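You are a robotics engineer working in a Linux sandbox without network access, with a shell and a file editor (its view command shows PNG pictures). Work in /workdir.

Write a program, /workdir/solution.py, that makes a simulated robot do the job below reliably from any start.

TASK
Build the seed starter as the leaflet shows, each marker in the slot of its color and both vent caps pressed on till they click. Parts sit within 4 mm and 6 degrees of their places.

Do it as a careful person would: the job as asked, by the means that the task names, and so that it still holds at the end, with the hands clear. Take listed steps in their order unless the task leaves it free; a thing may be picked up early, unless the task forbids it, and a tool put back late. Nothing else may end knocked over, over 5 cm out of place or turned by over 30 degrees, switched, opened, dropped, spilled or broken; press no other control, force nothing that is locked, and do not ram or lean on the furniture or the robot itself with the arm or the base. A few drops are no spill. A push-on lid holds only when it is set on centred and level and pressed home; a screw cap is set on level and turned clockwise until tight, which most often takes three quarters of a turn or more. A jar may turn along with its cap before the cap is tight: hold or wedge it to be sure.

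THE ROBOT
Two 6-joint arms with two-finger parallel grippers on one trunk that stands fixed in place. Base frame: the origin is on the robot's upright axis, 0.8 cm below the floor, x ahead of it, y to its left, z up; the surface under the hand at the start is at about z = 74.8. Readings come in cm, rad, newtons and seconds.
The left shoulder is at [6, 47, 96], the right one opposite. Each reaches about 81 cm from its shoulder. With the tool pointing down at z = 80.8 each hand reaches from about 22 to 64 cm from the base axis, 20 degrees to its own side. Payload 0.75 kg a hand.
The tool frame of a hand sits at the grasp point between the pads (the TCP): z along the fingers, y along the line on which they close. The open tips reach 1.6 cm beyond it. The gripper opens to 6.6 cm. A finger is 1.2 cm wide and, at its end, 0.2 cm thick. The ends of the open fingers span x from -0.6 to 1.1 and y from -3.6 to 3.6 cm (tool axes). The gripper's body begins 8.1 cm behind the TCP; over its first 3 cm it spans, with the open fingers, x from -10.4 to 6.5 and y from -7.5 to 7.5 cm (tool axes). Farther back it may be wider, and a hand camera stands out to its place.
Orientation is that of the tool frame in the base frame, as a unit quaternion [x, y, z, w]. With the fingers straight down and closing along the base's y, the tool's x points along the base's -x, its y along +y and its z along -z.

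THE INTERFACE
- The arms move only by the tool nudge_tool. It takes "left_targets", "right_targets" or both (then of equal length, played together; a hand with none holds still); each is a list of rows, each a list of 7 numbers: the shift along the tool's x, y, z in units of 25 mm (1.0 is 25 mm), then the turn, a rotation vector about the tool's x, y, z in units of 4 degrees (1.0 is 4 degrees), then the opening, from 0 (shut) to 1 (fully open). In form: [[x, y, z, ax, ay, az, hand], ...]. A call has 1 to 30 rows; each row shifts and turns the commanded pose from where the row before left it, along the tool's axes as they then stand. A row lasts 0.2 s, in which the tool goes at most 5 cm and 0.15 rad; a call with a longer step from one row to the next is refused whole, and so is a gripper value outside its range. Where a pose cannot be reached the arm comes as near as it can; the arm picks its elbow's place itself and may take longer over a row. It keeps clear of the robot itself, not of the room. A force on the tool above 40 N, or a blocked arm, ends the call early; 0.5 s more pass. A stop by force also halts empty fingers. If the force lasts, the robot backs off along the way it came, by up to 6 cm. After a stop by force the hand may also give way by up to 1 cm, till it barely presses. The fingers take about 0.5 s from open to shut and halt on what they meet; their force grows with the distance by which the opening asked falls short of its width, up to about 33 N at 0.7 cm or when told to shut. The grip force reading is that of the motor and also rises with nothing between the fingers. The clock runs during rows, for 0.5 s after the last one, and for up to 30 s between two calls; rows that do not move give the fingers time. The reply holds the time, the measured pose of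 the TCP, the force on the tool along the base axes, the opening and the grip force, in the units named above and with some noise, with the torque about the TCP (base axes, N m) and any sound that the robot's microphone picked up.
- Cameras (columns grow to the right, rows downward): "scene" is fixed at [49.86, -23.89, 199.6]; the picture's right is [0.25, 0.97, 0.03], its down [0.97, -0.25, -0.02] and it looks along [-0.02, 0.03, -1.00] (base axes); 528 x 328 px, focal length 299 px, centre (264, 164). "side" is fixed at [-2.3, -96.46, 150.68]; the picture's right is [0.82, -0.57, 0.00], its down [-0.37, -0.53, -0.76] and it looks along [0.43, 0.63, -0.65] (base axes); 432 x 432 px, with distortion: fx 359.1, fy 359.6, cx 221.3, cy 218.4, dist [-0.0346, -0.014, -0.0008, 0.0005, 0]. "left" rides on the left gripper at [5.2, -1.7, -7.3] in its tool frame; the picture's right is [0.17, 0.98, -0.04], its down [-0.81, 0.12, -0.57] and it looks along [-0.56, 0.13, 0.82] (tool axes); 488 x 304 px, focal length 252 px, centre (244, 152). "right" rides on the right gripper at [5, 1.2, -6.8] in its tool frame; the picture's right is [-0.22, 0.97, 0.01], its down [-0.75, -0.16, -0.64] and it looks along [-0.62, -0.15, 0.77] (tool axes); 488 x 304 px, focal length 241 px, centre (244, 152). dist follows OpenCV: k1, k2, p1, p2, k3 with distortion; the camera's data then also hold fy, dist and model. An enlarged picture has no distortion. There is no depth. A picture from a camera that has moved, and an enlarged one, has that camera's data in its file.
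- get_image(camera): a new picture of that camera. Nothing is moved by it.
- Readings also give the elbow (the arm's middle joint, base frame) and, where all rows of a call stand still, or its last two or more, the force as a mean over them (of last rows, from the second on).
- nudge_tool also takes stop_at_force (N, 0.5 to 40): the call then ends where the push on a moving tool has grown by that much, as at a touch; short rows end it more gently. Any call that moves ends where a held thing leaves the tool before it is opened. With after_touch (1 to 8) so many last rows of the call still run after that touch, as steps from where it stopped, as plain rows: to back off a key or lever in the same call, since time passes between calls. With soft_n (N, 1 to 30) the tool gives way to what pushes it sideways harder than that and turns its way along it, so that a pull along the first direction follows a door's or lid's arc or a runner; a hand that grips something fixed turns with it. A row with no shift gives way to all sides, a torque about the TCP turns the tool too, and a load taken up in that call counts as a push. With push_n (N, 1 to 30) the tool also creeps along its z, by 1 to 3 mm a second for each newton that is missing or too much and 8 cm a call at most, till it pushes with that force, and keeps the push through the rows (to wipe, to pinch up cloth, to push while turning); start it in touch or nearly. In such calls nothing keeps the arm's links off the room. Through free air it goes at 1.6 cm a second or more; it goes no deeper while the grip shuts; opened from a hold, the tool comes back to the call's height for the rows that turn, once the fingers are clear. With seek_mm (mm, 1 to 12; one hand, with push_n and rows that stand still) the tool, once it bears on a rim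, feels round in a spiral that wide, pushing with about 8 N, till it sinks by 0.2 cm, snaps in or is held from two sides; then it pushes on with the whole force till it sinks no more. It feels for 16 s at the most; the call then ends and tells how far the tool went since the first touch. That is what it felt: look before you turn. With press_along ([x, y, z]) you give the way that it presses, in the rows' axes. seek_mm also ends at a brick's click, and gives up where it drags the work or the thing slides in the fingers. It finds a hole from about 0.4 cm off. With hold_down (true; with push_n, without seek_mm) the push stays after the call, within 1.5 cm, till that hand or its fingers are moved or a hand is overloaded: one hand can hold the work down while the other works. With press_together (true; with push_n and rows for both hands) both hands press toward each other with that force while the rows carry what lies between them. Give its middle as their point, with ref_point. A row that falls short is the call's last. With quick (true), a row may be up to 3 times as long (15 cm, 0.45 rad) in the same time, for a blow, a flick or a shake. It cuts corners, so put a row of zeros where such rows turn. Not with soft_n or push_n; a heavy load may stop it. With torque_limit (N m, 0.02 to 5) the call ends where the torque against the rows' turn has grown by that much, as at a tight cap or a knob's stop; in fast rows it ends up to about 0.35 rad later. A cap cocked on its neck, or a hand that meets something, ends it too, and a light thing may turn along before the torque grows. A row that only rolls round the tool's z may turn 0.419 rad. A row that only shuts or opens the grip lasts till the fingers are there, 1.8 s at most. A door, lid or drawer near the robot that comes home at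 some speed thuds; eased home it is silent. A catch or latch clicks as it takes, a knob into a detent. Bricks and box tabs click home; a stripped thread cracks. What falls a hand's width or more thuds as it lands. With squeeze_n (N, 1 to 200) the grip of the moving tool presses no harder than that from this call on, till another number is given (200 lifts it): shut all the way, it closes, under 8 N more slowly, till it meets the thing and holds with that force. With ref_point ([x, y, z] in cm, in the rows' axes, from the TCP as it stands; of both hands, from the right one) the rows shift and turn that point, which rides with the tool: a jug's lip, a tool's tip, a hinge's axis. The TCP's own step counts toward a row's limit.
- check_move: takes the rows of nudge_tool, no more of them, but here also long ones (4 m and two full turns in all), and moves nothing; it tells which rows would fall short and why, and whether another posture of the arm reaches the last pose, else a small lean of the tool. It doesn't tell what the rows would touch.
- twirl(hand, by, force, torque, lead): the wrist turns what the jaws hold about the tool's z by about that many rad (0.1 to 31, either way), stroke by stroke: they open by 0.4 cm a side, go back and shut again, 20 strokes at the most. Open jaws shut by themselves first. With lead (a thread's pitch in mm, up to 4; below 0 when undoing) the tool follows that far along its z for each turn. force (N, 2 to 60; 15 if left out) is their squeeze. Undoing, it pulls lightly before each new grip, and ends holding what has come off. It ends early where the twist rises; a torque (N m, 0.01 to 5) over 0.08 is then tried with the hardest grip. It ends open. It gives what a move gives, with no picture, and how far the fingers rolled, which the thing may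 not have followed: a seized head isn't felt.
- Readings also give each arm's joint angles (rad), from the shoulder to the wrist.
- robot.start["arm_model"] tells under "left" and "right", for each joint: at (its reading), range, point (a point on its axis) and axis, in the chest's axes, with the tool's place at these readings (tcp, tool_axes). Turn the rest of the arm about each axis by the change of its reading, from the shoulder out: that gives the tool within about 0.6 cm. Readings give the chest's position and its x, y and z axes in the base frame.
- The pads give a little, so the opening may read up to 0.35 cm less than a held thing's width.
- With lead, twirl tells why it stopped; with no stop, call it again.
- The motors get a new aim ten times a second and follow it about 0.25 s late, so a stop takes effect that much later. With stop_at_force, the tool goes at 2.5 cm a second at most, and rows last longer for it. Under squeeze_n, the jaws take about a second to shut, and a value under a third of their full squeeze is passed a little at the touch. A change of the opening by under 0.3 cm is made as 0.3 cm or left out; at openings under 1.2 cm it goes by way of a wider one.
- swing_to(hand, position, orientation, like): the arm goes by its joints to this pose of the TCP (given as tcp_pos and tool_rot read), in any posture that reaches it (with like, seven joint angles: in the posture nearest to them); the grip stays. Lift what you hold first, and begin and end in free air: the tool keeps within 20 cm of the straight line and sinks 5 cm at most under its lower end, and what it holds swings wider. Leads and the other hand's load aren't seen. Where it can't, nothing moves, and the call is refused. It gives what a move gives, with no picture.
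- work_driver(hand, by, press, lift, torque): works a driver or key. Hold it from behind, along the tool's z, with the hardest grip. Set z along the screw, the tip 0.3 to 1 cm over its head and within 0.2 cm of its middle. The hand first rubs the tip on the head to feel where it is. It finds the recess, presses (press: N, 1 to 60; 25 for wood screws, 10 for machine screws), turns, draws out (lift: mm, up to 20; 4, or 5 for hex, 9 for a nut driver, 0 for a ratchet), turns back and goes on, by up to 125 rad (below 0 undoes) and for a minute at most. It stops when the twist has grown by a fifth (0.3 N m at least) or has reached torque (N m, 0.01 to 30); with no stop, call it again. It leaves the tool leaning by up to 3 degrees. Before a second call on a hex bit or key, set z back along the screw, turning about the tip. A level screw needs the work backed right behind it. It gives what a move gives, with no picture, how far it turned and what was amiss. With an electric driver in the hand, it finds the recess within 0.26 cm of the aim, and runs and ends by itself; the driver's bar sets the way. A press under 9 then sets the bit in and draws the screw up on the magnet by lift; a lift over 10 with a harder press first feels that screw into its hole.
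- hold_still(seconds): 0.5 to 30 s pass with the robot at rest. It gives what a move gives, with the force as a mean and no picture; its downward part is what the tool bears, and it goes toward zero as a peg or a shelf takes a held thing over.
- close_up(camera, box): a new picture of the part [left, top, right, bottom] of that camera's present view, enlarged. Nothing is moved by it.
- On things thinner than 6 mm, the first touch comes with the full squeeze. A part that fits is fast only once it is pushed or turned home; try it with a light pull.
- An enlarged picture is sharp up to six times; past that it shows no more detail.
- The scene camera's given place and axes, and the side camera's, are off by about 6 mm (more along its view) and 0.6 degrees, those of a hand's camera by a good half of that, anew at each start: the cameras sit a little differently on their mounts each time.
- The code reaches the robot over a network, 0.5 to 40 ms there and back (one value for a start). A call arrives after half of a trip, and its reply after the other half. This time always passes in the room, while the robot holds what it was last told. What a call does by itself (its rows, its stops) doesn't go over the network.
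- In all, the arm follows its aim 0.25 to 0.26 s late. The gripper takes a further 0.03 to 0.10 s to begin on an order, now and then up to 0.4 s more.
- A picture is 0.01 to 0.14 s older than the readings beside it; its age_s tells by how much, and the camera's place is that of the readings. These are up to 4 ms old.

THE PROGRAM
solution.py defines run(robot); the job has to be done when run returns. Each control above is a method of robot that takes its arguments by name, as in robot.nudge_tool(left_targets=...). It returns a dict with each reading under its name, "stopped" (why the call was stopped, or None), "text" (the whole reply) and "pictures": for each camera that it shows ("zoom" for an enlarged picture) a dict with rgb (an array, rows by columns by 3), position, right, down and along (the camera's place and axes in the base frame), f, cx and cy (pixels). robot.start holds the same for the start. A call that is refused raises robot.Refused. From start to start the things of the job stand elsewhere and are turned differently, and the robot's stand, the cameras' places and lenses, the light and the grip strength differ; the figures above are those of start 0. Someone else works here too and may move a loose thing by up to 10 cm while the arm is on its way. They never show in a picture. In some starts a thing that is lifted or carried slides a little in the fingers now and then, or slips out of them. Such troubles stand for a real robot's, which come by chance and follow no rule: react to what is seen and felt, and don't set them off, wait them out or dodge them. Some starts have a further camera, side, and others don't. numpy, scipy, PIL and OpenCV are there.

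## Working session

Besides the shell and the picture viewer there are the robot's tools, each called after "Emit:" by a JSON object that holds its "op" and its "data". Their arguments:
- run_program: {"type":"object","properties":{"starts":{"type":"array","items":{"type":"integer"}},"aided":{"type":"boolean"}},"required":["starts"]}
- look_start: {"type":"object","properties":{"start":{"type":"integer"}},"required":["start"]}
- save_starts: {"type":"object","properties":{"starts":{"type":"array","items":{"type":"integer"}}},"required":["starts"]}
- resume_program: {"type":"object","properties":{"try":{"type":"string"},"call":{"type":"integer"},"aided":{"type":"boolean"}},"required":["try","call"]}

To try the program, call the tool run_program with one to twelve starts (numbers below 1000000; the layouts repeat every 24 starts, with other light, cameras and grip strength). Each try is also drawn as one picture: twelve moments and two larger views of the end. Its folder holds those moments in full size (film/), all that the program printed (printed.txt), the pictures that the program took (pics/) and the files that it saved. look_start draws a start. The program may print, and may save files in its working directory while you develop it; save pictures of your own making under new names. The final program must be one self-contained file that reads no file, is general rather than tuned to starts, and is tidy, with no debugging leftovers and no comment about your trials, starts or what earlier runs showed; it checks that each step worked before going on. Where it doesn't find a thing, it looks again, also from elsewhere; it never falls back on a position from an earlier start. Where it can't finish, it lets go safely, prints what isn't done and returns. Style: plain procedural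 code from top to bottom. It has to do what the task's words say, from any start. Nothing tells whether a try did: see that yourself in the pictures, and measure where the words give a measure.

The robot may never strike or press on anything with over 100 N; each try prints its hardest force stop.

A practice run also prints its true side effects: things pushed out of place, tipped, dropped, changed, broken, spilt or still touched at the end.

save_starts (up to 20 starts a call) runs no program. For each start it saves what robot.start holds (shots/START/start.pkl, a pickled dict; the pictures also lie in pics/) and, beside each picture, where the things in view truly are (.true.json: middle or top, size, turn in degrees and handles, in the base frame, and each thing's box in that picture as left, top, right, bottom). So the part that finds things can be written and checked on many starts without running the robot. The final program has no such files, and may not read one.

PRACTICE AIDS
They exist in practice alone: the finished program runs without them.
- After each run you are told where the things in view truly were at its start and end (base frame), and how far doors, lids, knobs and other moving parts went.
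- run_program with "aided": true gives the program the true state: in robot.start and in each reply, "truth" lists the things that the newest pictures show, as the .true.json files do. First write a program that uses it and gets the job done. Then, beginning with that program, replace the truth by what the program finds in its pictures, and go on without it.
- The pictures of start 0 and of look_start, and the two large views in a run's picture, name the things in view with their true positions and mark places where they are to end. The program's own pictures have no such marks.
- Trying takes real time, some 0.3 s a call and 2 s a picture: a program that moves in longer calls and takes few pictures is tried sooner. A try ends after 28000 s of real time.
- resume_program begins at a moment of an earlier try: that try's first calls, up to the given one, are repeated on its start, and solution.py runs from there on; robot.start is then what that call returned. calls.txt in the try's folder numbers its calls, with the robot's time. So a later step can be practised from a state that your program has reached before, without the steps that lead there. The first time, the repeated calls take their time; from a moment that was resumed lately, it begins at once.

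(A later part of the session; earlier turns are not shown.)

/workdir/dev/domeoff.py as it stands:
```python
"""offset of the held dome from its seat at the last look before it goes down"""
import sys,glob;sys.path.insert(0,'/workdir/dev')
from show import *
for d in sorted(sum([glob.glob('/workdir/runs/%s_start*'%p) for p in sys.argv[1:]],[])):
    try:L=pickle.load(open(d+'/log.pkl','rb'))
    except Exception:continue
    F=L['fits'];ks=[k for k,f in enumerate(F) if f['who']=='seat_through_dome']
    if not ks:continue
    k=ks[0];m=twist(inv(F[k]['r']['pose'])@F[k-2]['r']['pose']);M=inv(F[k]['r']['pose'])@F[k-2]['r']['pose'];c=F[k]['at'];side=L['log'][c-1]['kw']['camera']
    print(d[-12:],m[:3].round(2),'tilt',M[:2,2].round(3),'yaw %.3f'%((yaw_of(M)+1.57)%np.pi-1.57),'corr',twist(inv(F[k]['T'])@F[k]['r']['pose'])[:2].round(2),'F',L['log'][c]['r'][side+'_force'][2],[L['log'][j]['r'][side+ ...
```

Emit:
{"op": "run_program", "data": {"starts": [112,113,114,115,116,117]}}

```text
start 112: the program ran to its end; ended at 812 s after 475 calls; force stops 0; side effects: ss pot4 is still touched; ss deck is still touched; picture: runs/049_start112/film.png
truly, at the start (base frame, cm): water reservoir middle [48.6, -4.9, 75.2], turned -85.0 degrees; deck leg middle [63.6, 0.6, 76.3], turned 168.0 degrees; deck leg middle [37.2, -53.7, 76.3], turned -131.0 degrees; deck leg middle [31.8, -17.8, 76.3], turned 145.0 degrees; deck leg middle [41.0, -55.6, 76.3], turned 141.0 degrees; pot deck middle [57.0, 24.2, 75.0], turned -88.0 degrees; sown pot middle [33.0, 3.2, 76.8], turned 5.0 degrees; tomato marker middle [36.1, -41.0, 77.2], turned -86.0 degrees; sown pot middle [32.2, -4.4, 76.8], turned 46.0 degrees; squash marker middle [35.3, -28.9, 77.2],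 turned -86.0 degrees; sown pot middle [40.7, 35.9, 76.8], turned 20.0 degrees; basil marker middle [36.4, -49.2, 77.2], turned -86.0 degrees; sown pot middle [39.9, 11.7, 76.8], turned -60.0 degrees; carrot marker middle [35.6, -32.9, 77.2], turned -86.0 degrees; sown pot middle [38.5, 22.6, 76.8], turned 162.0 degrees; radish marker middle [36.1, -45.1, 77.2], turned -86.0 degrees
truly, at the end (base frame, cm): water reservoir middle [46.5, -5.8, 75.2], turned -106.0 degrees; deck leg middle [52.8, 3.2, 76.7], turned 101.0 degrees; deck leg middle [46.1, 5.1, 76.7], turned 10.0 degrees; deck leg middle [46.9, -16.9, 76.7], turned 153.0 degrees; deck leg middle [40.3, -14.9, 76.7], turned 137.0 degrees; pot deck middle [9.6, 21.6, 99.9], turned -107.0 degrees; sown pot middle [33.0, 3.2, 76.8], turned 5.0 degrees; tomato marker middle [36.1, -41.0, 77.2], turned -86.0 degrees; sown pot middle [32.2, -4.4, 76.8], turned 46.0 degrees; squash marker middle [35.3, -28.9, 77.2], turned -86.0 degrees; sown pot middle [8.2, 29.0, 99.4], turned -25.0 degrees; basil marker middle [36.4, -49.2, 77.2], turned -86.0 degrees; sown pot middle [39.9, 11.7, 76.8], turned -60.0 degrees; carrot marker middle [35.6, -32.9, 77.2], turned -86.0 degrees; sown pot middle [6.4, 22.7, 99.1], turned 119.0 degrees; radish marker middle [36.1, -45.1, 77.2], turned -86.0 degrees
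Not built in: 4 x pot, 6 x marker, 1 x dome, 2 x cap

start 113: the program ran to its end; ended at 1495 s after 897 calls; force stops 0; side effects: none; picture: runs/049_start113/film.png
truly, at the start (base frame, cm): water reservoir middle [49.5, 6.0, 74.7], turned 173.0 degrees; deck leg middle [45.4, -44.6, 75.7], turned -122.0 degrees; deck leg middle [64.2, -13.3, 75.7], turned 22.0 degrees; deck leg middle [32.2, -10.5, 75.7], turned 134.0 degrees; deck leg middle [50.6, -31.8, 75.7], turned 42.0 degrees; pot deck middle [53.6, 39.9, 74.5], turned -160.0 degrees; sown pot middle [28.3, 16.6, 76.2], turned 52.0 degrees; tomato marker middle [40.2, -34.4, 76.7], turned -91.0 degrees; sown pot middle [31.0, -2.1, 76.2], turned 13.0 degrees; squash marker middle [40.5, -22.3, 76.7], turned -91.0 degrees; sown pot middle [35.9, 34.6, 76.2], turned -46.0 degrees; basil marker middle [39.7, -42.4, 76.7], turned -91.0 degrees; sown pot middle [32.3, 4.5, 76.2], turned -176.0 degrees; carrot marker middle [40.4, -26.3, 76.7], turned -91.0 degrees; sown pot middle [25.7, 39.8, 76.2], turned 176.0 degrees; radish marker middle [39.8, -38.4, 76.7], turned -91.0 degrees
truly, at the end (base frame, cm): water reservoir middle [39.3, 3.2, 74.7], turned -108.0 degrees; deck leg middle [39.4, -7.7, 76.1], turned -153.0 degrees; deck leg middle [39.3, 14.1, 76.1], turned 43.0 degrees; deck leg middle [45.8, 12.0, 76.1], turned 109.0 degrees; deck leg middle [32.9, -5.5, 76.1], turned 101.0 degrees; pot deck middle [39.3, 3.3, 78.7], turned 72.0 degrees; sown pot middle [38.1, 10.6, 76.6], turned 44.0 degrees; tomato marker middle [30.5, -0.7, 80.6], turned -108.0 degrees; sown pot middle [40.6, -4.1, 76.6], turned 86.0 degrees; squash marker middle [32.5, 5.5, 80.6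], turned -108.0 degrees; sown pot middle [44.6, 8.3, 76.6], turned -81.0 degrees; basil marker middle [34.5, 11.6, 80.6], turned 72.0 degrees; sown pot middle [34.1, -1.7, 76.6], turned -99.0 degrees; carrot marker middle [43.6, -4.9, 80.6], turned -108.0 degrees; sown pot middle [36.0, 4.4, 76.6], turned 170.0 degrees; radish marker middle [45.6, 1.2, 80.6], turned 72.0 degrees
The seed starter is built.

start 114: the program ran to its end; ended at 1052 s after 672 calls; force stops 0; side effects: none; picture: runs/049_start114/film.png
truly, at the start (base frame, cm): water reservoir middle [47.9, -7.4, 75.0], turned -84.0 degrees; deck leg middle [62.9, -2.4, 76.0], turned 129.0 degrees; deck leg middle [31.0, -6.4, 76.0], turned 108.0 degrees; deck leg middle [32.8, -52.9, 76.0], turned -161.0 degrees; deck leg middle [31.2, -33.4, 76.0], turned -142.0 degrees; pot deck middle [73.9, 24.5, 74.8], turned 83.0 degrees; sown pot middle [34.0, -15.8, 76.5], turned -3.0 degrees; tomato marker middle [39.1, -39.3, 77.0], turned -106.0 degrees; sown pot middle [59.6, 4.6, 76.5], turned -117.0 degrees; squash marker middle [42.3, -28.1, 77.0], turned -106.0 degrees; sown pot middle [32.9, -0.3, 76.5], turned -15.0 degrees; basil marker middle [36.6, -46.7, 77.0], turned -106.0 degrees; sown pot middle [64.1, -12.5, 76.5], turned -135.0 degrees; carrot marker middle [41.2, -31.8, 77.0], turned -106.0 degrees; sown pot middle [34.5, 18.5, 76.5], turned -63.0 degrees; radish marker middle [37.7, -43.0, 77.0], turned -106.0 degrees
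truly, at the end (base frame, cm): water reservoir middle [44.0, -6.5, 75.0], turned -117.0 degrees; deck leg middle [51.5, 0.9, 76.4], turned 141.0 degrees; deck leg middle [45.6, 4.0, 76.4], turned 72.0 degrees; deck leg middle [42.4, -17.0, 76.4], turned -142.0 degrees; deck leg middle [36.5, -13.9, 76.4], turned -161.0 degrees; pot deck middle [44.1, -6.5, 78.9], turned 63.0 degrees; sown pot middle [41.0, -4.9, 76.9], turned -54.0 degrees; tomato marker middle [35.5, -9.2, 80.8], turned -117.0 degrees; sown pot middle [50.0, -2.4, 76.9], turned -126.0 degrees; squash marker middle [38.3, -3.5, 80.8], turned -117.0 degrees; sown pot middle [47.1, -8.1, 76.9], turned -36.0 degrees; basil marker middle [41.2, 2.1, 80.8], turned -117.0 degrees; sown pot middle [44.2, -13.6, 76.9], turned -161.0 degrees; carrot marker middle [47.0, -15.0, 80.7], turned -117.0 degrees; sown pot middle [44.0, 0.6, 76.9], turned -56.0 degrees; radish marker middle [50.2, -9.6, 80.7], turned -117.0 degrees
The seed starter is built.

start 115: the program ran to its end; ended at 1265 s after 812 calls; force stops 0; side effects: none; picture: runs/049_start115/film.png
truly, at the start (base frame, cm): water reservoir middle [55.8, -21.8, 75.6], turned 75.0 degrees; deck leg middle [43.7, -36.0, 76.7], turned 59.0 degrees; deck leg middle [28.3, -38.5, 76.7], turned -168.0 degrees; deck leg middle [31.1, -66.4, 76.7], turned -159.0 degrees; deck leg middle [22.8, -52.4, 76.7], turned -123.0 degrees; pot deck middle [72.0, 15.2, 75.4], turned -75.0 degrees; sown pot middle [41.1, 2.3, 77.2], turned 87.0 degrees; tomato marker middle [36.1, -46.3, 77.7], turned -90.0 degrees; sown pot middle [44.1, 11.5, 77.2], turned -44.0 degrees; squash marker middle [36.0, -33.7, 77.7], turned -90.0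 degrees; sown pot middle [57.7, -0.6, 77.2], turned -57.0 degrees; basil marker middle [35.9, -54.7, 77.7], turned -90.0 degrees; sown pot middle [49.6, 4.5, 77.2], turned 66.0 degrees; carrot marker middle [36.0, -37.9, 77.7], turned -90.0 degrees; sown pot middle [50.8, 30.4, 77.2], turned 55.0 degrees; radish marker middle [35.8, -50.5, 77.7], turned -90.0 degrees
truly, at the end (base frame, cm): water reservoir middle [44.2, -13.9, 75.6], turned 39.0 degrees; deck leg middle [54.9, -9.9, 77.1], turned 120.0 degrees; deck leg middle [38.0, -23.4, 77.1], turned -168.0 degrees; deck leg middle [33.5, -17.8, 77.1], turned -78.0 degrees; deck leg middle [50.3, -4.3, 77.1], turned 47.0 degrees; pot deck middle [44.3, -13.8, 79.8], turned -141.0 degrees; sown pot middle [46.6, -16.5, 77.6], turned 112.0 degrees; tomato marker middle [54.2, -15.3, 81.8], turned 39.0 degrees; sown pot middle [36.8, -15.2, 77.6], turned -123.0 degrees; squash marker middle [48.7, -19.2, 81.8], turned -141.0 degrees; sown pot middle [41.4, -20.9, 77.6], turned -118.0 degrees; basil marker middle [43.3, -23.5, 81.8], turned 39.0 degrees; sown pot middle [52.0, -12.4, 77.6], turned 66.0 degrees; carrot marker middle [44.9, -3.7, 81.8], turned -141.0 degrees; sown pot middle [42.2, -11.0, 77.6], turned 12.0 degrees; radish marker middle [39.9, -8.3, 81.8], turned 39.0 degrees
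The seed starter is built.

start 116: the program ran to its end; ended at 1235 s after 812 calls; force stops 0; side effects: none; picture: runs/049_start116/film.png
truly, at the start (base frame, cm): water reservoir middle [51.8, -2.1, 76.5], turned -160.0 degrees; deck leg middle [32.4, -5.5, 77.6], turned 33.0 degrees; deck leg middle [52.7, -15.1, 77.6], turned 7.0 degrees; deck leg middle [31.0, -31.1, 77.6], turned -20.0 degrees; deck leg middle [30.8, -27.1, 77.6], turned -68.0 degrees; pot deck middle [52.4, 25.8, 76.3], turned -92.0 degrees; sown pot middle [31.1, 19.1, 78.1], turned -46.0 degrees; tomato marker middle [40.8, -30.2, 78.6], turned -73.0 degrees; sown pot middle [36.4, 29.9, 78.1], turned -38.0 degrees; squash marker middle [37.2, -18.2, 78.6], turned -73.0 degrees; sown pot middle [28.0, 37.9, 78.1], turned 43.0 degrees; basil marker middle [41.8, -34.3, 78.6], turned -73.0 degrees; sown pot middle [38.1, 19.8, 78.1], turned -57.0 degrees; carrot marker middle [38.4, -22.2, 78.6], turned -73.0 degrees; sown pot middle [36.0, 38.2, 78.1], turned -88.0 degrees; radish marker middle [43.0, -38.3, 78.6], turned -73.0 degrees
truly, at the end (base frame, cm): water reservoir middle [39.8, -0.5, 76.5], turned -161.0 degrees; deck leg middle [48.8, 6.3, 78.0], turned 68.0 degrees; deck leg middle [51.1, -0.5, 78.0], turned 28.0 degrees; deck leg middle [30.7, -7.3, 78.0], turned -62.0 degrees; deck leg middle [28.4, -0.5, 78.0], turned -61.0 degrees; pot deck middle [39.8, -0.4, 80.6], turned 19.0 degrees; sown pot middle [47.5, -1.7, 78.5], turned -81.0 degrees; tomato marker middle [31.0, 4.5, 82.6], turned -161.0 degrees; sown pot middle [38.6, 3.1, 78.5], turned -62.0 degrees; squash marker middle [37.6, 6.2, 82.6], turned -161.0 degrees;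 sown pot middle [32.2, 0.9, 78.5], turned 45.0 degrees; basil marker middle [44.1, 8.4, 82.6], turned 19.0 degrees; sown pot middle [34.7, -5.9, 78.5], turned -27.0 degrees; carrot marker middle [35.6, -9.1, 82.6], turned -161.0 degrees; sown pot middle [45.2, 5.3, 78.5], turned -98.0 degrees; radish marker middle [42.1, -7.4, 82.6], turned 19.0 degrees
The seed starter is built.

start 117: the program ran to its end; ended at 1148 s after 759 calls; force stops 0; side effects: none; picture: runs/049_start117/film.png
truly, at the start (base frame, cm): water reservoir middle [44.8, -1.4, 75.7], turned -86.0 degrees; deck leg middle [57.1, -4.5, 76.8], turned -62.0 degrees; deck leg middle [34.1, -12.4, 76.8], turned -37.0 degrees; deck leg middle [32.2, -19.3, 76.8], turned 94.0 degrees; deck leg middle [44.4, -29.9, 76.8], turned 140.0 degrees; pot deck middle [52.9, 36.3, 75.6], turned 45.0 degrees; sown pot middle [28.3, 12.5, 77.3], turned 79.0 degrees; tomato marker middle [35.0, -35.5, 77.7], turned -74.0 degrees; sown pot middle [25.5, 33.8, 77.3], turned 89.0 degrees; squash marker middle [31.7, -24.1, 77.7], turned -74.0 degrees; sown pot middle [22.3, 42.8, 77.3], turned 61.0 degrees; basil marker middle [37.0, -43.2, 77.7], turned -74.0 degrees; sown pot middle [28.5, 20.7, 77.3], turned -94.0 degrees; carrot marker middle [32.8, -27.9, 77.7], turned -74.0 degrees; sown pot middle [37.0, 21.6, 77.3], turned 110.0 degrees; radish marker middle [35.9, -39.4, 77.7], turned -74.0 degrees
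truly, at the end (base frame, cm): water reservoir middle [42.1, -2.8, 75.7], turned -97.0 degrees; deck leg middle [46.6, 6.9, 77.2], turned -51.0 degrees; deck leg middle [39.9, 7.7, 77.2], turned -33.0 degrees; deck leg middle [44.2, -13.4, 77.2], turned 104.0 degrees; deck leg middle [37.5, -12.5, 77.2], turned -177.0 degrees; pot deck middle [42.1, -2.9, 79.7], turned -97.0 degrees; sown pot middle [44.9, -9.6, 77.6], turned 21.0 degrees; tomato marker middle [49.9, 2.7, 81.6], turned -97.0 degrees; sown pot middle [45.6, -3.2, 77.6], turned -177.0 degrees; squash marker middle [48.7, -3.7, 81.6], turned -97.0 degrees; sown pot middle [39.5, 3.9, 77.6], turned 38.0 degrees; basil marker middle [48.4, -10.0, 81.6], turned 83.0 degrees; sown pot middle [38.8, -2.6, 77.6], turned -105.0 degrees; carrot marker middle [36.4, 4.2, 81.6], turned -97.0 degrees; sown pot middle [46.4, 3.2, 77.6], turned 104.0 degrees; radish marker middle [35.6, -2.1, 81.6], turned -97.0 degrees
The seed starter is built.
```

```bash
cd /workdir && ./s 049 && python3 dev/domeoff.py 049; wc -l src/*.py
```

```text
112: | | | legL> capR> resR> | legL.f legR.ff legR. legR.ff | decL. | potL[SLIP@291][place!@291] | potL. potL.f potL.fffs.[reach@393]f[place!@401] |21 |21 |21 |21 |21 |21 |21 |21 1406s Not built in: 4 x pot, 6 x marker, 1 x dome, 2 x cap
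113: | | | potR>[SLIP@86][set_down!@86][set_down!@87] | potR> potR> resL> | legR.f legR. legR. legL.f | decL. | potR. potR. potL. potL. potL. potL. | bluR. limR. pinR. oraR. redR. yelR. | domRs..ffs..f..f..ffss..ff.s[place!@764] | domR..f | capR..pp(snap)p capR..p(snap)p 3034s The seed starter is built.
114: |21 |21 | potR> resR> | legRs.ff legR.f legR. legR. | decL. | potR. potR. potR. potL. potL. potL. | bluR. limR. pinR. redR. oraR. yelR. | domR..f | capL..p(snap)p capL..ppp(snap)p 1824s The seed starter is built.
115: | | | capR> capR> resR> | legR. legR.f legR. legR.f | decL>[PICK!@245] | decL> | decL. | potR. potR. potR. potR. potL.f potL. | redRss. bluR. pinR. oraR. yelR. limRss. | domR..ff.. | capR.f.pp(snap)p capR..p(snap)p 2229s The seed starter is built.
116: | | | legL> capR> resR> | legR.f legR. legR. legL.ff | decL. | potL. potL. potL. potL. potL. potL. | limRs.. yelR. bluR. redR. pinR. oraR. | domR> | domR..ff..f | capR..ppp(snap)p capR..p(snap)p 2225s The seed starter is built.
117: |21 | | legR> resR> | legR.f legR.ff legR.f legR.f | decL. | potL. potL. potL. potL.f potL. potR. | redR.s. yelRs. oraR. limR. pinR. bluR[PICK!@555] | | bluR> bluR. | domR.. | capR..p(snap)p capL.f.p(snap)p 2011s The seed starter is built.
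049_start113 [0.12 0.16 6.96] tilt [-0.001 -0.003] yaw -0.001 corr [-0.06 -0.05] F -1.4 [1.45, 1.45]
049_start114 [0.11 0.02 6.83] tilt [ 0.005 -0.003] yaw 0.002 corr [-0.08  0.04] F -0.5 [1.42, 1.42]
049_start115 [-0.    0.07  7.02] tilt [-0.002 -0.002] yaw 0.005 corr [-0.2  -0.01] F -1.5 [1.53, 1.53]
049_start116 [0.1  0.25 7.14] tilt [-0.003 -0.005] yaw 0.004 corr [-0.03  0.01] F 0.2 [1.52, 1.52]
049_start117 [-0.35  0.03  7.3 ] tilt [ 0.011 -0.001] yaw 0.003 corr [ 0.07 -0.01] F 0.4 [1.42, 1.42]
   289 src/a_motion.py
   149 src/b_shapes.py
   213 src/c_vision.py
   260 src/d_survey.py
   378 src/e_plan.py
    53 src/f_travel.py
   241 src/g_look.py
   120 src/h_calib.py
   540 src/i_job.py
    15 src/y_run.py
   111 src/z_log.py
  2369 total
```

```bash
cd /workdir && cat src/i_job.py
```

```text
# ---------------------------------------------------------------- taking and setting parts

SQUEEZE = {"pot": 20}
# How far above its seat a part may come to rest and still be in, how often it is tried in one grip, and the offsets of one try after another.
GAPS = {"leg": 0.4, "deck": 0.35, "pot": 2.6, "marker": 0.7, "dome": 0.22, "cap": 0.4}
TRIES = {"leg": 11, "deck": 11, "pot": 6, "marker": 17, "dome": 6, "cap": 11}
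SCATTER = 0.1 * np.array([(0, 0), (0, 0), (1, 0), (-1, 0), (0, 0.8), (0, -0.8), (0, 0), (2, 0), (-2, 0), (1, 0.8), (-1, -0.8),
                          (-1, 0.8), (1, -0.8), (3, 0), (-3, 0), (0, 1.6), (0, -1.6)])
STIFFNESS = np.array([43, 280, 227, 10, 80, 10]) * 100.0


def spot(world, arm, thing, radius):
    """Measure a loose thing with the hand's camera. Tells whether it is there."""
    T, kind = thing["pose"], thing["kind"]
    round_one = kind in AMOUNTS and tilt_of(T) < 0.2
    rise, tilt = (radius, radius / 10) if thing.get("fallen") else (0.3 if kind in LARGE else 0.12, 0.006)
    slack = (radius, radius, rise, tilt, tilt, 0.002 if round_one else 0.08)
    picture, shape = look(world, arm)[0], shape_of(world, thing)
    if kind == "marker" and not is_lying(thing):
        found = locate_marker(picture, showing(world, thing), T, *((1.5, 1.5) if radius > 1 else (0, 0.75)))
    else:
        turns = np.linspace(-0.04, 0.04, 5) * radius if kind in LARGE else (0.0,)
        found = locate_best(picture, shiny(shape) if radius < 1 else shape, T, slack, (radius / 3, radius), turns=turns,
                            pivot=pose(carry(T, (kind in ("pot", "marker")) * 4 * UP)))
    if found["share"] > 0.45:
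        thing["pose"] = found["pose"]
    return found["share"] > 0.45


def discard(world, thing):
    world["vacant"].append(thing["pose"])
    forget(world, thing)


def examine(world, thing):
    """Have a hand look at a small fallen thing from the side, since its height and slant hardly show from above."""
    middle = middle_of(world, thing)
    views = np.array([hand_pose(middle[:3, 3], yaw, lean) @ pose((-1.5, 0, -8)) for yaw in np.arange(0, 6.2, 0.26) for lean in (0.2, 0.5)])
    views[:, 2, 3] += (1 - headroom(height_maps(world)[2], views, np.vstack([HAND_BODY, finger_points(FULL_OPENING)]))).clip(0)
    costs = np.array([strain(arm, views).clip(0, 5) + shortfall(arm, views) + abs(views[:, :3, 0] @ middle[:3, 2]) for arm in world["arms"]])
    arm, found = world["arms"][costs.min(1).argmin()], {"share": 0}
    arm["opening"] = FULL_OPENING
    if travel(world, arm, views[costs.min(0).argmin()]):
        picture, ray = look(world, arm)[0], (world["scene"]["place"] - middle)[:3, 3]
        starts = [pose(ray / ray[2] * rise) @ middle @ swivel(pitch, 0) for rise in np.arange(-4, 1.6, 0.5)
                  for pitch in ((-0.4, -0.2, 0, 0.2, 0.4) if thing["kind"] == "marker" else (0,)) if middle[2, 3] + rise > world["table"] - 0.2]
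        found = max((locate([picture], shape_of(world, thing), T @ inv(middle) @ thing["pose"], (0.25, 0.25, 0.3, 0.1, 0.1, 0.05), 0.5, pivot=pose(T[:3, 3]))
                     for T in starts), key=merit)
        _say('EXAMINE', _name(thing), found["share"], found["count"], carry(found["pose"], 2.8 * UP), tilt_of(found["pose"]))
    if found["share"] < 0.5:
        discard(world, thing)
        return
    thing["pose"] = found["pose"]
    keep_above_table(world, thing)
    world["things"] = [other for other in world["things"] if other is thing or other.get("colour", "") != thing.get("colour")]
    world["racked"] = [colour for colour in world["racked"] if colour != thing.get("colour")]


def holding(arm, give=0.6):
    return arm["width"] > max(arm["gauge"] - give, 0.25 * arm["gauge"])


def has_slid(arm):
    """Whether the load has moved in the fingers since it was measured, which shows in their opening."""
    return bool(arm["load"]) and abs(arm["width"] - arm["width seen"]) > 0.015


def clicked(arm):
    return arm["sounds"][-1:] not in ([], ["pop"])


def inspect_load(world, arm, pictures, sunk=False):
    """Measure how the load sits in the fingers; from then on it hides what lies behind it in these pictures."""
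    tool, shape = tool_at(arm), shiny((showing if sunk else shape_of)(world, arm["load"]))
    pinch, slack = tool @ pose(PINCH), np.array([0.08, 0.025, 0.06, 0.012, 0.05, 0.012])
    found = locate(pictures, shape, tool @ arm["hold"], slack, pivot=pinch)
    if arm["load"]["kind"] != "marker":
        slid = locate(pictures, shape, tool @ arm["hold"], 5 * slack, 1.2, np.arange(-0.4, 0.41, 0.05), 1, pinch)
        found = slid if slid["share"] > 0.65 and slid["count"] * slid["share"] > 1.4 * found["count"] * found["share"] else found
    elif not sunk:
        swung = [locate(pictures, shape, pinch @ swivel(turn, 1) @ pose(-PINCH) @ arm["hold"], slack, pivot=pinch) for turn in np.arange(-0.56, 0.6, 0.08)]
        found = max([found] + [other for other in swung if merit(other) > 1.05 * merit(found) + 2], key=merit)
    if found["share"] > 0.4:
        arm["hold"] = inv(tool) @ found["pose"]
    arm["width seen"] = arm["width"]
    for picture in pictures:
        hide(picture, shape, tool @ arm["hold"])


def relax(arm):
    """Let the motors aim at where the joints are, so that the hand presses on nothing."""
    arm["direction"] = 0
    send(arm, [arm["q"] + lead(arm, arm["q"], 0)] * 2)


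def press(arm, force):
    """Aim the motors so far beyond where the joints are that the pinch bears down with this force."""
    nudged = carry_all(forward(arm, arm["q"] + 1e-3 * np.eye(6)), PINCH[None])[:, 0]
    give = -force * (nudged - carry(forward(arm, arm["q"]), PINCH))[:, 2] / 1e-3 / STIFFNESS
    aim = arm["q"] + lead(arm, arm["q"], np.clip(give / 0.004, -1, 1)) + give
    return send(arm, [*np.linspace(arm["aim"], aim, 7)[1:], aim])


def let_go(world, arm):
    """Open the jaws and back off; the load is noted where it was held."""
    thing, width = arm["load"], jaw_width(arm)
    relax(arm)
    if thing:
        thing["pose"], arm["load"] = tool_at(arm) @ arm["hold"], None
        world["things"].append(thing)
    set_grip(arm, width + 1.2)
    glide(arm, tool_at(arm) @ HOVER)
    return thing


def side_views(world, arm, tool, asides):
    """Tool poses beside this one, from which the camera sees what is between the jaws from the side."""
    heights, points = height_maps(world)[1], hand_points(world, arm)
    views = [tool @ pose((0, aside, -abs(aside) / 3)) for aside in asides]
    views = [raised(view, max(0, 0.8 - headroom(heights, view, points))) for view in views]
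    return [view for view in views if np.isfinite(strain(arm, view))] or [tool]


def pick(world, plan):
    arm, thing, grip = plan["arm"], plan["thing"], plan["grip"]
    arm["opening"] = min(plan["width"] + 1.8, FULL_OPENING)
    asides = (4, -4, 2, -2) if thing["kind"] == "marker" and not is_lying(thing) else ()
    if not travel(world, arm, side_views(world, arm, thing["pose"] @ grip @ HOVER, asides)[0]):
        return False
    for distance, radius in ((1.8, 2.0), (0.0, 0.5)):
        if not spot(world, arm, thing, radius):
            world["vacant"].append(thing["pose"])
            if not (built_on(world, thing) or thing.get("fallen")):
                forget(world, thing)
            return False
        if asides and distance:
            glide(arm, thing["pose"] @ grip @ HOVER)
        settle(arm, thing["pose"] @ grip @ pose(-distance * UP), 0.2 + distance / 10)
    if thing["kind"] == "marker" and is_lying(thing):
        press(arm, 4)
    set_grip(arm, 0.0, SQUEEZE.get(thing["kind"], 200))
    arm["gauge"] = plan["width"]
    if not holding(arm) or arm["width"] > arm["gauge"] + 0.3:
        let_go(world, arm)
        return False
    hold = inv(tool_at(arm)) @ thing["pose"]
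    arm.update(load=thing, sounds=[], hold=pose(-carry(hold @ grip, PINCH) * [0, 1, 0]) @ hold)
    forget(world, thing)
    thing["fallen"] = False
    world["racked"] = [colour for colour in world["racked"] if colour != thing.get("colour")]
    return True


def best_turn(world, arm, T, lift):
    """Among the poses that are like T for the load, the one to which this arm can best bring it as it is held."""
    options = T @ symmetries(arm["load"]["kind"])
    poses = options @ inv(arm["hold"])
    cost = hand_cost(arm, height_maps(world), poses, arm["gauge"] + 0.8, lift).clip(0, 20) + 20 * shortfall(arm, poses)
    return options[(cost + size(turn_of(inv(tool_at(arm)) @ poses)) / 10).argmin()]


def set_down(world, arm, T):
    """Stand the load on the table."""
    T = best_turn(world, arm, T, 3)
    if not (travel(world, arm, raised(T, 1.5) @ inv(arm["hold"])) and holding(arm, np.inf)):
        return False
    inspect_load(world, arm, look(world, arm))
    settle(arm, raised(T, 1) @ inv(arm["hold"]), 0.3)
    shift(arm, -(gap_to(arm, T) + 0.25) * UP)
    _say('   set', gap_to(arm, T), arm["force"].round())
    let_go(world, arm)["pose"] = T
    return True


def mouth_shape(world, thing):
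    makers = {"leg": socket_shape, "pot": hole_shape, "cap": ring_shape}
    shape = slot_shape(thing["colour"]) if thing["kind"] == "marker" else makers[thing["kind"]]()
    return moved(shape, flat(0, 0, -SEATS[thing["kind"]][2] * world["scale"]), world["scale"])


def spot_host(world, picture, host, seat):
    """Measure with a hand's camera the part that has this seat. Gives its level pose as that arm sees it, or None."""
    T = pose_of(host)
    hide_built(world, picture, host)
    found = locate_best(picture, with_pots(world, host), T, (1, 1, 0.2, 0.008, 0.008, 0.03), (0, 0.6, 1.5), pivot=T @ pose(seat[:3, 3]))
    return flat(*carry(found["pose"], seat[:3, 3]), yaw_of(found["pose"])) @ pose(-seat[:3, 3]) if found["share"] > 0.4 else None


def seat_from_hand(world, arm, host, seat, sunk=False):
    """Measure a small load and its seat with the hand's camera. Gives the seat's pose as this arm sees it, or None."""
    thing = arm["load"]
    wide, near = look(world, arm, carry(pose_of(host) @ seat, (SEATS[thing["kind"]][3] + 0.8) * UP))
    unscreened = dict(near, screens=[])
    inspect_load(world, arm, [wide, near], sunk)
    T = spot_host(world, wide, host, seat)
    if T is None:
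        return None
    put(host, raised(T, (pose_of(host) - T)[2, 3]))
    hide_built(world, near, host)
    mouth = mouth_shape(world, thing)
    found = locate([near], mouth, T @ seat, (0.1, 0.1, 0.04, 0.001, 0.001, 0.003))
    target = found["pose"] if found["share"] > 0.5 else T @ seat
    gaping = sunk and thing["kind"] == "marker" and locate([unscreened], mouth[-1:], target, [0.001] * 6)["share"] > 0.6
    return None if gaping else target


def scout(world, plan):
    """A large part will hide its seat from the hand that holds it, so that hand has a look at the seat beforehand."""
    arm, host = plan["arm"], host_for(world, plan["thing"]["kind"])
    views = raised(plan["place"] @ symmetries(plan["thing"]["kind"]) @ plan["grip"], 2) @ HOVER
    view = views[strain(arm, views).argmin()]
    view = next((T for T in (view @ pose((4, 0, -5)), view @ pose((2, 0, -2))) if np.isfinite(strain(arm, T))), view)
    T = spot_host(world, look(world, arm)[0], host, np.eye(4)) if travel(world, arm, view) else None
    arm["offset"] = np.eye(4) if T is None else T @ inv(pose_of(host))


def seat_from_above(world, arm, host, seat):
    """Measure a large load, and make sure from above that its seat has stayed. Gives the seat's pose as this arm sees it, or None."""
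    inspect_load(world, arm, look(world, arm))
    held, before = tool_at(arm) @ arm["hold"], pose_of(host)
    picture = look_down(world, arm, before[:3, 3])
    hide(picture, [dict(part, corners=part["corners"] * 1.04) for part in shape_of(world, arm["load"])], held)
    if not recheck(world, picture, host):
        return None
    if apart(before, pose_of(host)) < (0.8 if host["kind"] == "deck" else 0.4):
        put(host, before)
    return arm["offset"] @ pose_of(host) @ seat


def seat_through_dome(world, arm, host, seat):
    """Measure the held dome and, through it, the rims of the pots. Gives the seat's pose as this arm sees it."""
    picture = look(world, arm)[0]
    veiled = dict(picture, screens=list(picture["screens"]), tones={tone: 4 * likeness(picture, tone) for tone in ("clay", "dark")})
    inspect_load(world, arm, [picture])
    hide(veiled, [part for part in shape_of(world, arm["load"]) if part["tone"] == "green"], tool_at(arm) @ arm["hold"])
    found = locate_best(veiled, pot_rims(world, host), arm["offset"] @ pose_of(host), (0.4, 0.4, 0.05, 0.002, 0.002, 0.002), (0, 0.7))
    if found["share"] > 0.25:
        arm["offset"] = found["pose"] @ inv(pose_of(host))
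    return arm["offset"] @ pose_of(host) @ seat


def gap_to(arm, target):
    return (tool_at(arm) @ arm["hold"] - target)[2, 3]


def feel_in(arm, force):
    """Push down and feel around until the load sinks into its seat."""
    send(arm, [arm["aim"]] * 3, push_n=force, seek_mm=3, press_along=(-tool_at(arm)[2, :3]).tolist())


def miss_of(arm, target):
    return twist(inv(target) @ tool_at(arm) @ arm["hold"])


def home_in(world, arm, foot, mouth, tolerance):
    """Bring the foot, a pose in the tool's frame, a little way through the mouth.

    The hand comes down again and again along one slanting way, on which no joint turns back, till it stops right over the mouth.
    """
    goal = mouth @ inv(foot)
    reach = carry(goal, -arm["links"][2] * UP) - arm["shoulder"]
    outward = unit(reach * [1, 1, 0])
    sinking = outward * max(0, reach[2]) / size(reach[:2]) - UP
    way, drift = sinking + (outward + np.cross(UP, outward)) / 3, sinking + 0.12 * outward
    if not step_over(world, arm, pose(-1.3 * sinking) @ goal):
        return False
    for attempt, height in enumerate([0.8] + [0.35] * 11):
        start, *path = (angles_for(arm, pose(-height * drift - back * way) @ goal) for back in (0, 0.5, 1, 1, 0.67, 0.33, 0))
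        if has_slid(arm) or not follow(arm, path, start=start):
            return False
        left = (tool_at(arm) @ foot - mouth)[:3, 3]
        if size(left + left[2] * drift) < tolerance + 0.005 * attempt and 0.1 < left[2] < 0.6:
            done = shift(arm, (left[2] + 0.55) * sinking)
            _say('   pecks', attempt + 1, 'bite', twist(inv(mouth) @ tool_at(arm) @ foot)[:3], arm["force"].round())
            return done
        if attempt > 1 and size(left) > 1.2:
            break
    _say('   NOT HOMED', attempt, left)
    return False


def lower_into(world, arm, target):
    """Set the load into its seat; if it lands on the rim, feel for the way in. Tells whether it is down."""
    kind = arm["load"]["kind"]
    depth = SEATS[kind][3] * world["scale"]
    if kind == "dome":
        over = home_in(world, arm, arm["hold"], raised(target, MARKER_HEIGHT * world["scale"] + 0.4), 0.12)
    else:
        over = step_over(world, arm, raised(target, APPROACH[kind]) @ inv(arm["hold"]))
    if not (over and home_in(world, arm, arm["hold"], raised(target, depth), 0.15 if kind == "pot" else 0.055)):
        return False
    if gap_to(arm, target) < depth - 0.25:
        glide(arm, raised(target, DROP.get(kind, 0) - 0.4) @ inv(arm["hold"]), stride=0.7, touching=True)
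        _say('   down', miss_of(arm, target)[:3], arm["force"].round())
    for attempt in range(0 if kind == "marker" else 3):
        level = gap_to(arm, target)
        if holding(arm) and not clicked(arm) and level > GAPS[kind]:
            feel_in(arm, 10)
            _say('   felt', miss_of(arm, target), arm["force"].round())
            if gap_to(arm, target) > level - 0.15:
                break
    return clicked(arm) or gap_to(arm, target) < GAPS[kind]


def lookout(world, arm, host, seat):
    """A tool pose near the seat at which the load leaves the seat, or the part that has it, in view."""
    thing, target = arm["load"], pose_of(host) @ seat
    goal = raised(target, APPROACH[thing["kind"]]) @ inv(arm["hold"])
    x, y = np.mgrid[-7:7.1, -7:7.1:0.5].reshape(2, -1)
    offsets = carry(swivel(yaw_of(target)), np.c_[x, y, 0 * x])
    options = flat(*offsets.T) @ goal
    cost = strain(arm, options).clip(0, 4) / 4 + shortfall(arm, options) + 0.5 * failed_near(arm, options, 1.5)
    if thing["kind"] in LARGE:
        cost += size(offsets - 7 * unit((arm["shoulder"] - goal[:3, 3]) * [1, 1, 0])) / 10 - size(offsets).clip(0, 7) / 5
    else:
        view = dict(arm["view"], screens=[])
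        hide(view, finger_shape(arm["gauge"], 7.5) + moved(shape_of(world, thing), arm["hold"]), np.eye(4))
        pixels = project(view, carry_all(inv(options) @ target, np.vstack([part["corners"][::3] for part in mouth_shape(world, thing)])))
        shown = np.all([within(view, pixels, 15)] + [outside(screen, pixels) > 6 for screen in view["screens"]], axis=0)
        cost += 0.08 * size(offsets) - shown.mean(1) - 0.05 * (thing["kind"] == "marker") * np.sign(seat[1, 3]) * offsets @ pose_of(host)[:3, 1]
    goal = options[cost.argmin()]
    return raised(goal, max(0, 0.8 - headroom(height_maps(world)[1], goal, hand_points(world, arm))))


def line_up(world, arm, host, seat):
    """Hold the load near its seat and measure both. Gives the seat's pose as this arm sees it, or None."""
    target, measure = None, seat_from_above if arm["load"]["kind"] in LARGE else seat_from_hand
    for _ in range(3):
        before = pose_of(host) @ seat @ inv(arm["hold"])
        if not (holding(arm) and step_over(world, arm, lookout(world, arm, host, seat))):
            return None
        target = measure(world, arm, host, seat)
        if target is None:
            arm["failures"].append(tool_at(arm))
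            recheck(world, look_down(world, arm, pose_of(host)[:3, 3]), host, 12)
        elif apart(before, target @ inv(arm["hold"])) < 1:
            break
    if target is not None and arm["load"]["kind"] == "dome":
        near = all(step_over(world, arm, raised(target, height) @ inv(arm["hold"])) for height in (APPROACH["dome"], APPROACH["dome"] - 1.2))
        target = seat_through_dome(world, arm, host, seat) if near else None
    return target


def fits(kind, miss):
    """Whether a part at this pose, relative to its seat, is down in it."""
    edge = 10 * tilt_of(miss) if kind in LARGE else 0
    return (size(carry(miss, SEATS[kind][3] * UP)[:2]) < (0.5 if kind in ("marker", "cap") else 0.9)
            and miss[2, 3] + edge < (0.42 if kind in LARGE else 0.7) and tilt_of(miss) < 0.2)


def is_seated(world, arm, host, seat, target):
    """Before letting go, make sure by sight that the load is down in its seat, or for a pot, that it will drop into it."""
    kind = arm["load"]["kind"]
    if kind in ("deck", "pot"):
        inspect_load(world, arm, look(world, arm), sunk=True)
    elif kind == "dome":
        target = seat_through_dome(world, arm, host, seat)
    elif kind == "marker":
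        target = seat_from_hand(world, arm, host, seat, sunk=True)
    else:
        return True
    _say('   seated', target is not None and miss_of(arm, target))
    return target is not None and fits(kind, inv(raised(target, 2 * DROP.get(kind, 0))) @ tool_at(arm) @ arm["hold"])


def gapes(world, picture, thing, T):
    """Whether the seat at T shows the edges that this part would hide if it were in."""
    mouth = mouth_shape(world, thing)
    T = locate([picture], mouth, T, (0.1, 0.1, 0.04, 0.001, 0.001, 0.003))["pose"]
    _, pixels, normals, pieces = trace(picture, mouth, T, 2)
    behind = np.any([outside(silhouette(picture, T, part["corners"]), pixels) < -2 for part in showing(world, thing)], axis=0)
    if behind.sum() < 3:
        return True
    gaps, falls = find_edges(picture, mouth, pixels[behind], normals[behind], pieces[behind], 2)
    return np.mean((falls > SHARP_EDGE) & (abs(gaps) < 1.5)) > 0.55


def confirm(world, arm, thing, host, seat):
    """Measure a part that the hand has let go, if need be from more sides. Tells whether it is in this seat.

    Legs and caps may hardly show against what is behind them; then it is enough that their seat is covered.
    """
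    kind, shape, slack = thing["kind"], shiny(showing(world, thing)), (0.3, 0.3, 0.3, 0.04, 0.04, 0.04)
    for view in side_views(world, arm, tool_at(arm), (5, -5, -2.5, 2.5) if kind == "marker" else (0, 3.5, -3.5)):
        if apart(view, tool_at(arm)) > 1 and not glide(arm, view):
            continue
        picture = look(world, arm)[0]
        unscreened = dict(picture, screens=list(picture["screens"]))
        found = max((locate_best(picture, shape, thing["pose"] @ swivel(turn, 0), slack, (0, 0.7, 1.5, 3) if kind in LARGE else (0, 0.7))
                     for turn in ((0, -0.08, 0.08) if kind == "marker" else (0,))), key=merit)
        hide(picture, shape, found["pose"])
        T = arm["offset"] @ pose_of(host) if kind in LARGE else spot_host(world, picture, host, seat)
        if T is not None:
            miss = inv(T @ seat) @ found["pose"]
            _say('   confirm', found["share"], miss[:3, 3], tilt_of(miss))
            seen = found["share"] > 0.52 and fits(kind, miss)
            if not gapes(world, unscreened, thing, T @ seat) if kind in ("leg", "cap") else seen:
                thing["pose"] = found["pose"] if seen else raised(T @ seat, 0.2)
                return True
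    return False


def press_home(world, arm, cap, host, seat):
    """Press a cap with the shut fingertips. Tells whether it has clicked and has not popped off again."""
    opening, lookout_pose = arm["opening"], tool_at(arm)
    for _ in range(3):
        tip = np.array([0.3 - np.clip(5 * lookout_pose[2, 0], -0.5, 0.5), 0, 1.6])
        top = pose(carry(cap["pose"], 1.37 * world["scale"] * UP))
        set_grip(arm, 0.0)
        if home_in(world, arm, pose(tip, -turn_of(lookout_pose)), top, 0.1):
            for force in (8, 13, 18, 23, 28, 32):
                if (force > 8 and clicked(arm)) or not press(arm, force) or carry(tool_at(arm), tip)[2] < top[2, 3] - 1.1:
                    break
                _say('   pressed', carry(tool_at(arm), tip) - top[:3, 3], arm["force"].round())
        relax(arm)
        glide(arm, raised(tool_at(arm), 1.5))
        arm["opening"] = opening
        glide(arm, lookout_pose)
        if not confirm(world, arm, cap, host, seat) or clicked(arm):
            break
    return clicked(arm)


def note_fall(world, thing):
    thing["fallen"] = True
    world["dropped"].add(thing["kind"])


def place(world, arm, number):
    """Build the load into the seat with this number. Tells whether that worked."""
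    thing, kind = arm["load"], arm["load"]["kind"]
    host, misses = host_for(world, kind), 0
    for x, y in SCATTER[:TRIES[kind]]:
        frame = raised(pose_of(host), DROP.get(kind, 0))
        seat = inv(frame) @ best_turn(world, arm, frame @ seat_poses(world, kind)[number], APPROACH[kind])
        target = line_up(world, arm, host, seat)
        if target is None:
            misses += 1
            if misses > 2 or not (holding(arm) and find_stack(world, overview(world))):
                return False
            continue
        if (lower_into(world, arm, target @ flat(x, y, 0)) and is_seated(world, arm, host, seat, target)) or not holding(arm):
            let_go(world, arm)
            if kind in DROP:
                thing["pose"] = target
            done = (confirm(world, arm, thing, host, seat) or clicked(arm)) and (kind != "cap" or press_home(world, arm, thing, host, seat))
            if not done:
                note_fall(world, thing)
            elif suits(thing, number):
                thing.update(host=host, seat=seat, number=number)
            return done
        arm["failures"].append(target @ inv(arm["hold"]))
        met_marker = kind == "dome" and 1.5 < gap_to(arm, target) < MARKER_HEIGHT
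        relax(arm)
        glide(arm, raised(tool_at(arm), max(0, APPROACH[kind] - gap_to(arm, target))), stride=0.9)
        inspect_load(world, arm, look(world, arm))
        if met_marker:
            break
    return False


def put_back(world, arm):
    """Stand whatever the hand still holds on the nearest free spot."""
    if arm["load"] and holding(arm, np.inf):
        maps = height_maps(world)
        spots = free_spots(world, arm["load"], maps)
        poses = spots[:, None] @ symmetries(arm["load"]["kind"]) @ inv(arm["hold"])
        cost = hand_cost(arm, maps, poses, arm["gauge"] + 1.8, 3).min(1).clip(0, 20) + size((spots - tool_at(arm))[:, :2, 3]) / 30
        if len(spots) and set_down(world, arm, spots[cost.argmin()]):
            return
        if holding(arm, np.inf):
            send(arm, [angles_for(arm, raised(tool_at(arm), world["table"] + 2 - tool_at(arm)[2, 3]))], stop_at_force=12)
    if arm["load"]:
        note_fall(world, let_go(world, arm))


def slide(world, arm, way):
    """Draw the load over the table, and on by as much as the soft arm has fallen short."""
    done = follow(arm, paced(arm, np.array([tool_at(arm), *(raised(way[1:], 0.25) @ inv(arm["hold"]))]), 0.9), touching=True)
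    if done:
        shift(arm, ((way[-1] - tool_at(arm) @ arm["hold"])[:3, 3] * [1, 1, 0]).clip(-1.2, 1.2))
    _say('   slid', twist(inv(way[-1]) @ tool_at(arm) @ arm["hold"]), arm["force"].round())
    glide(arm, raised(tool_at(arm), -0.3), touching=True)
    thing = let_go(world, arm)
    thing["pose"] = flat(*thing["pose"][:2, 3], world["table"], yaw_of(thing["pose"]))
    survey(world, overview(world))
    return done


def carry_out(world, plan):
    arm = plan["arm"]
    if plan["thing"]["kind"] in LARGE and "number" in plan:
        scout(world, plan)
    if not pick(world, plan):
        arm["failures"].append(plan["thing"]["pose"] @ plan["grip"])
        return False
    if "way" in plan:
        return slide(world, arm, plan["way"])
    T = plan["thing"]["pose"]
    done = glide(arm, pose(2.6 * (T[:3, 2] if tilt_of(T) < 1.2 else UP)) @ tool_at(arm), stride=0.9)
    if done:
        inspect_load(world, arm, look(world, arm))
        done = place(world, arm, plan["number"]) if "number" in plan else set_down(world, arm, plan["place"])
    if not done:
        put_back(world, arm)
    return done


def fill_seats(world, kind):
    """Build in parts of a kind until all are in or something goes wrong."""
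    sited = kind not in ("leg", "deck")
    for _ in range(24):
        plan = None if sited else plan_site(world)
        sited = not plan
        plan = plan or plan_next(world, kind)
        if not (plan and carry_out(world, plan) and open_seats(world, kind)):
            return


def due(world):
    """The kinds of parts that are still to be built in, in their order."""
    return [kind for kind in SEATS if open_seats(world, kind)]


def build(world):
    """Work through the leaflet. Before each step and after each mishap, look everything over anew."""
    rounds = dict.fromkeys(SEATS, 0)
    while due(world) and rounds[due(world)[0]] < 10:
        survey(world, overview(world))
        for thing in loose(world, "marker", *AMOUNTS):
            if thing.get("fallen") and thing["kind"] not in due(world)[1:] and (thing["kind"] != "marker" or is_lying(thing)):
                examine(world, thing)
        kind = due(world)[0]
        rounds[kind] += 1
        if rounds[kind] % 3 == 0:
            look_around(world, kind if all_of(world, "reservoir") else "reservoir")
        if world["stack seen"] and all_of(world, SEATS[kind][0]):
            fill_seats(world, kind)
```

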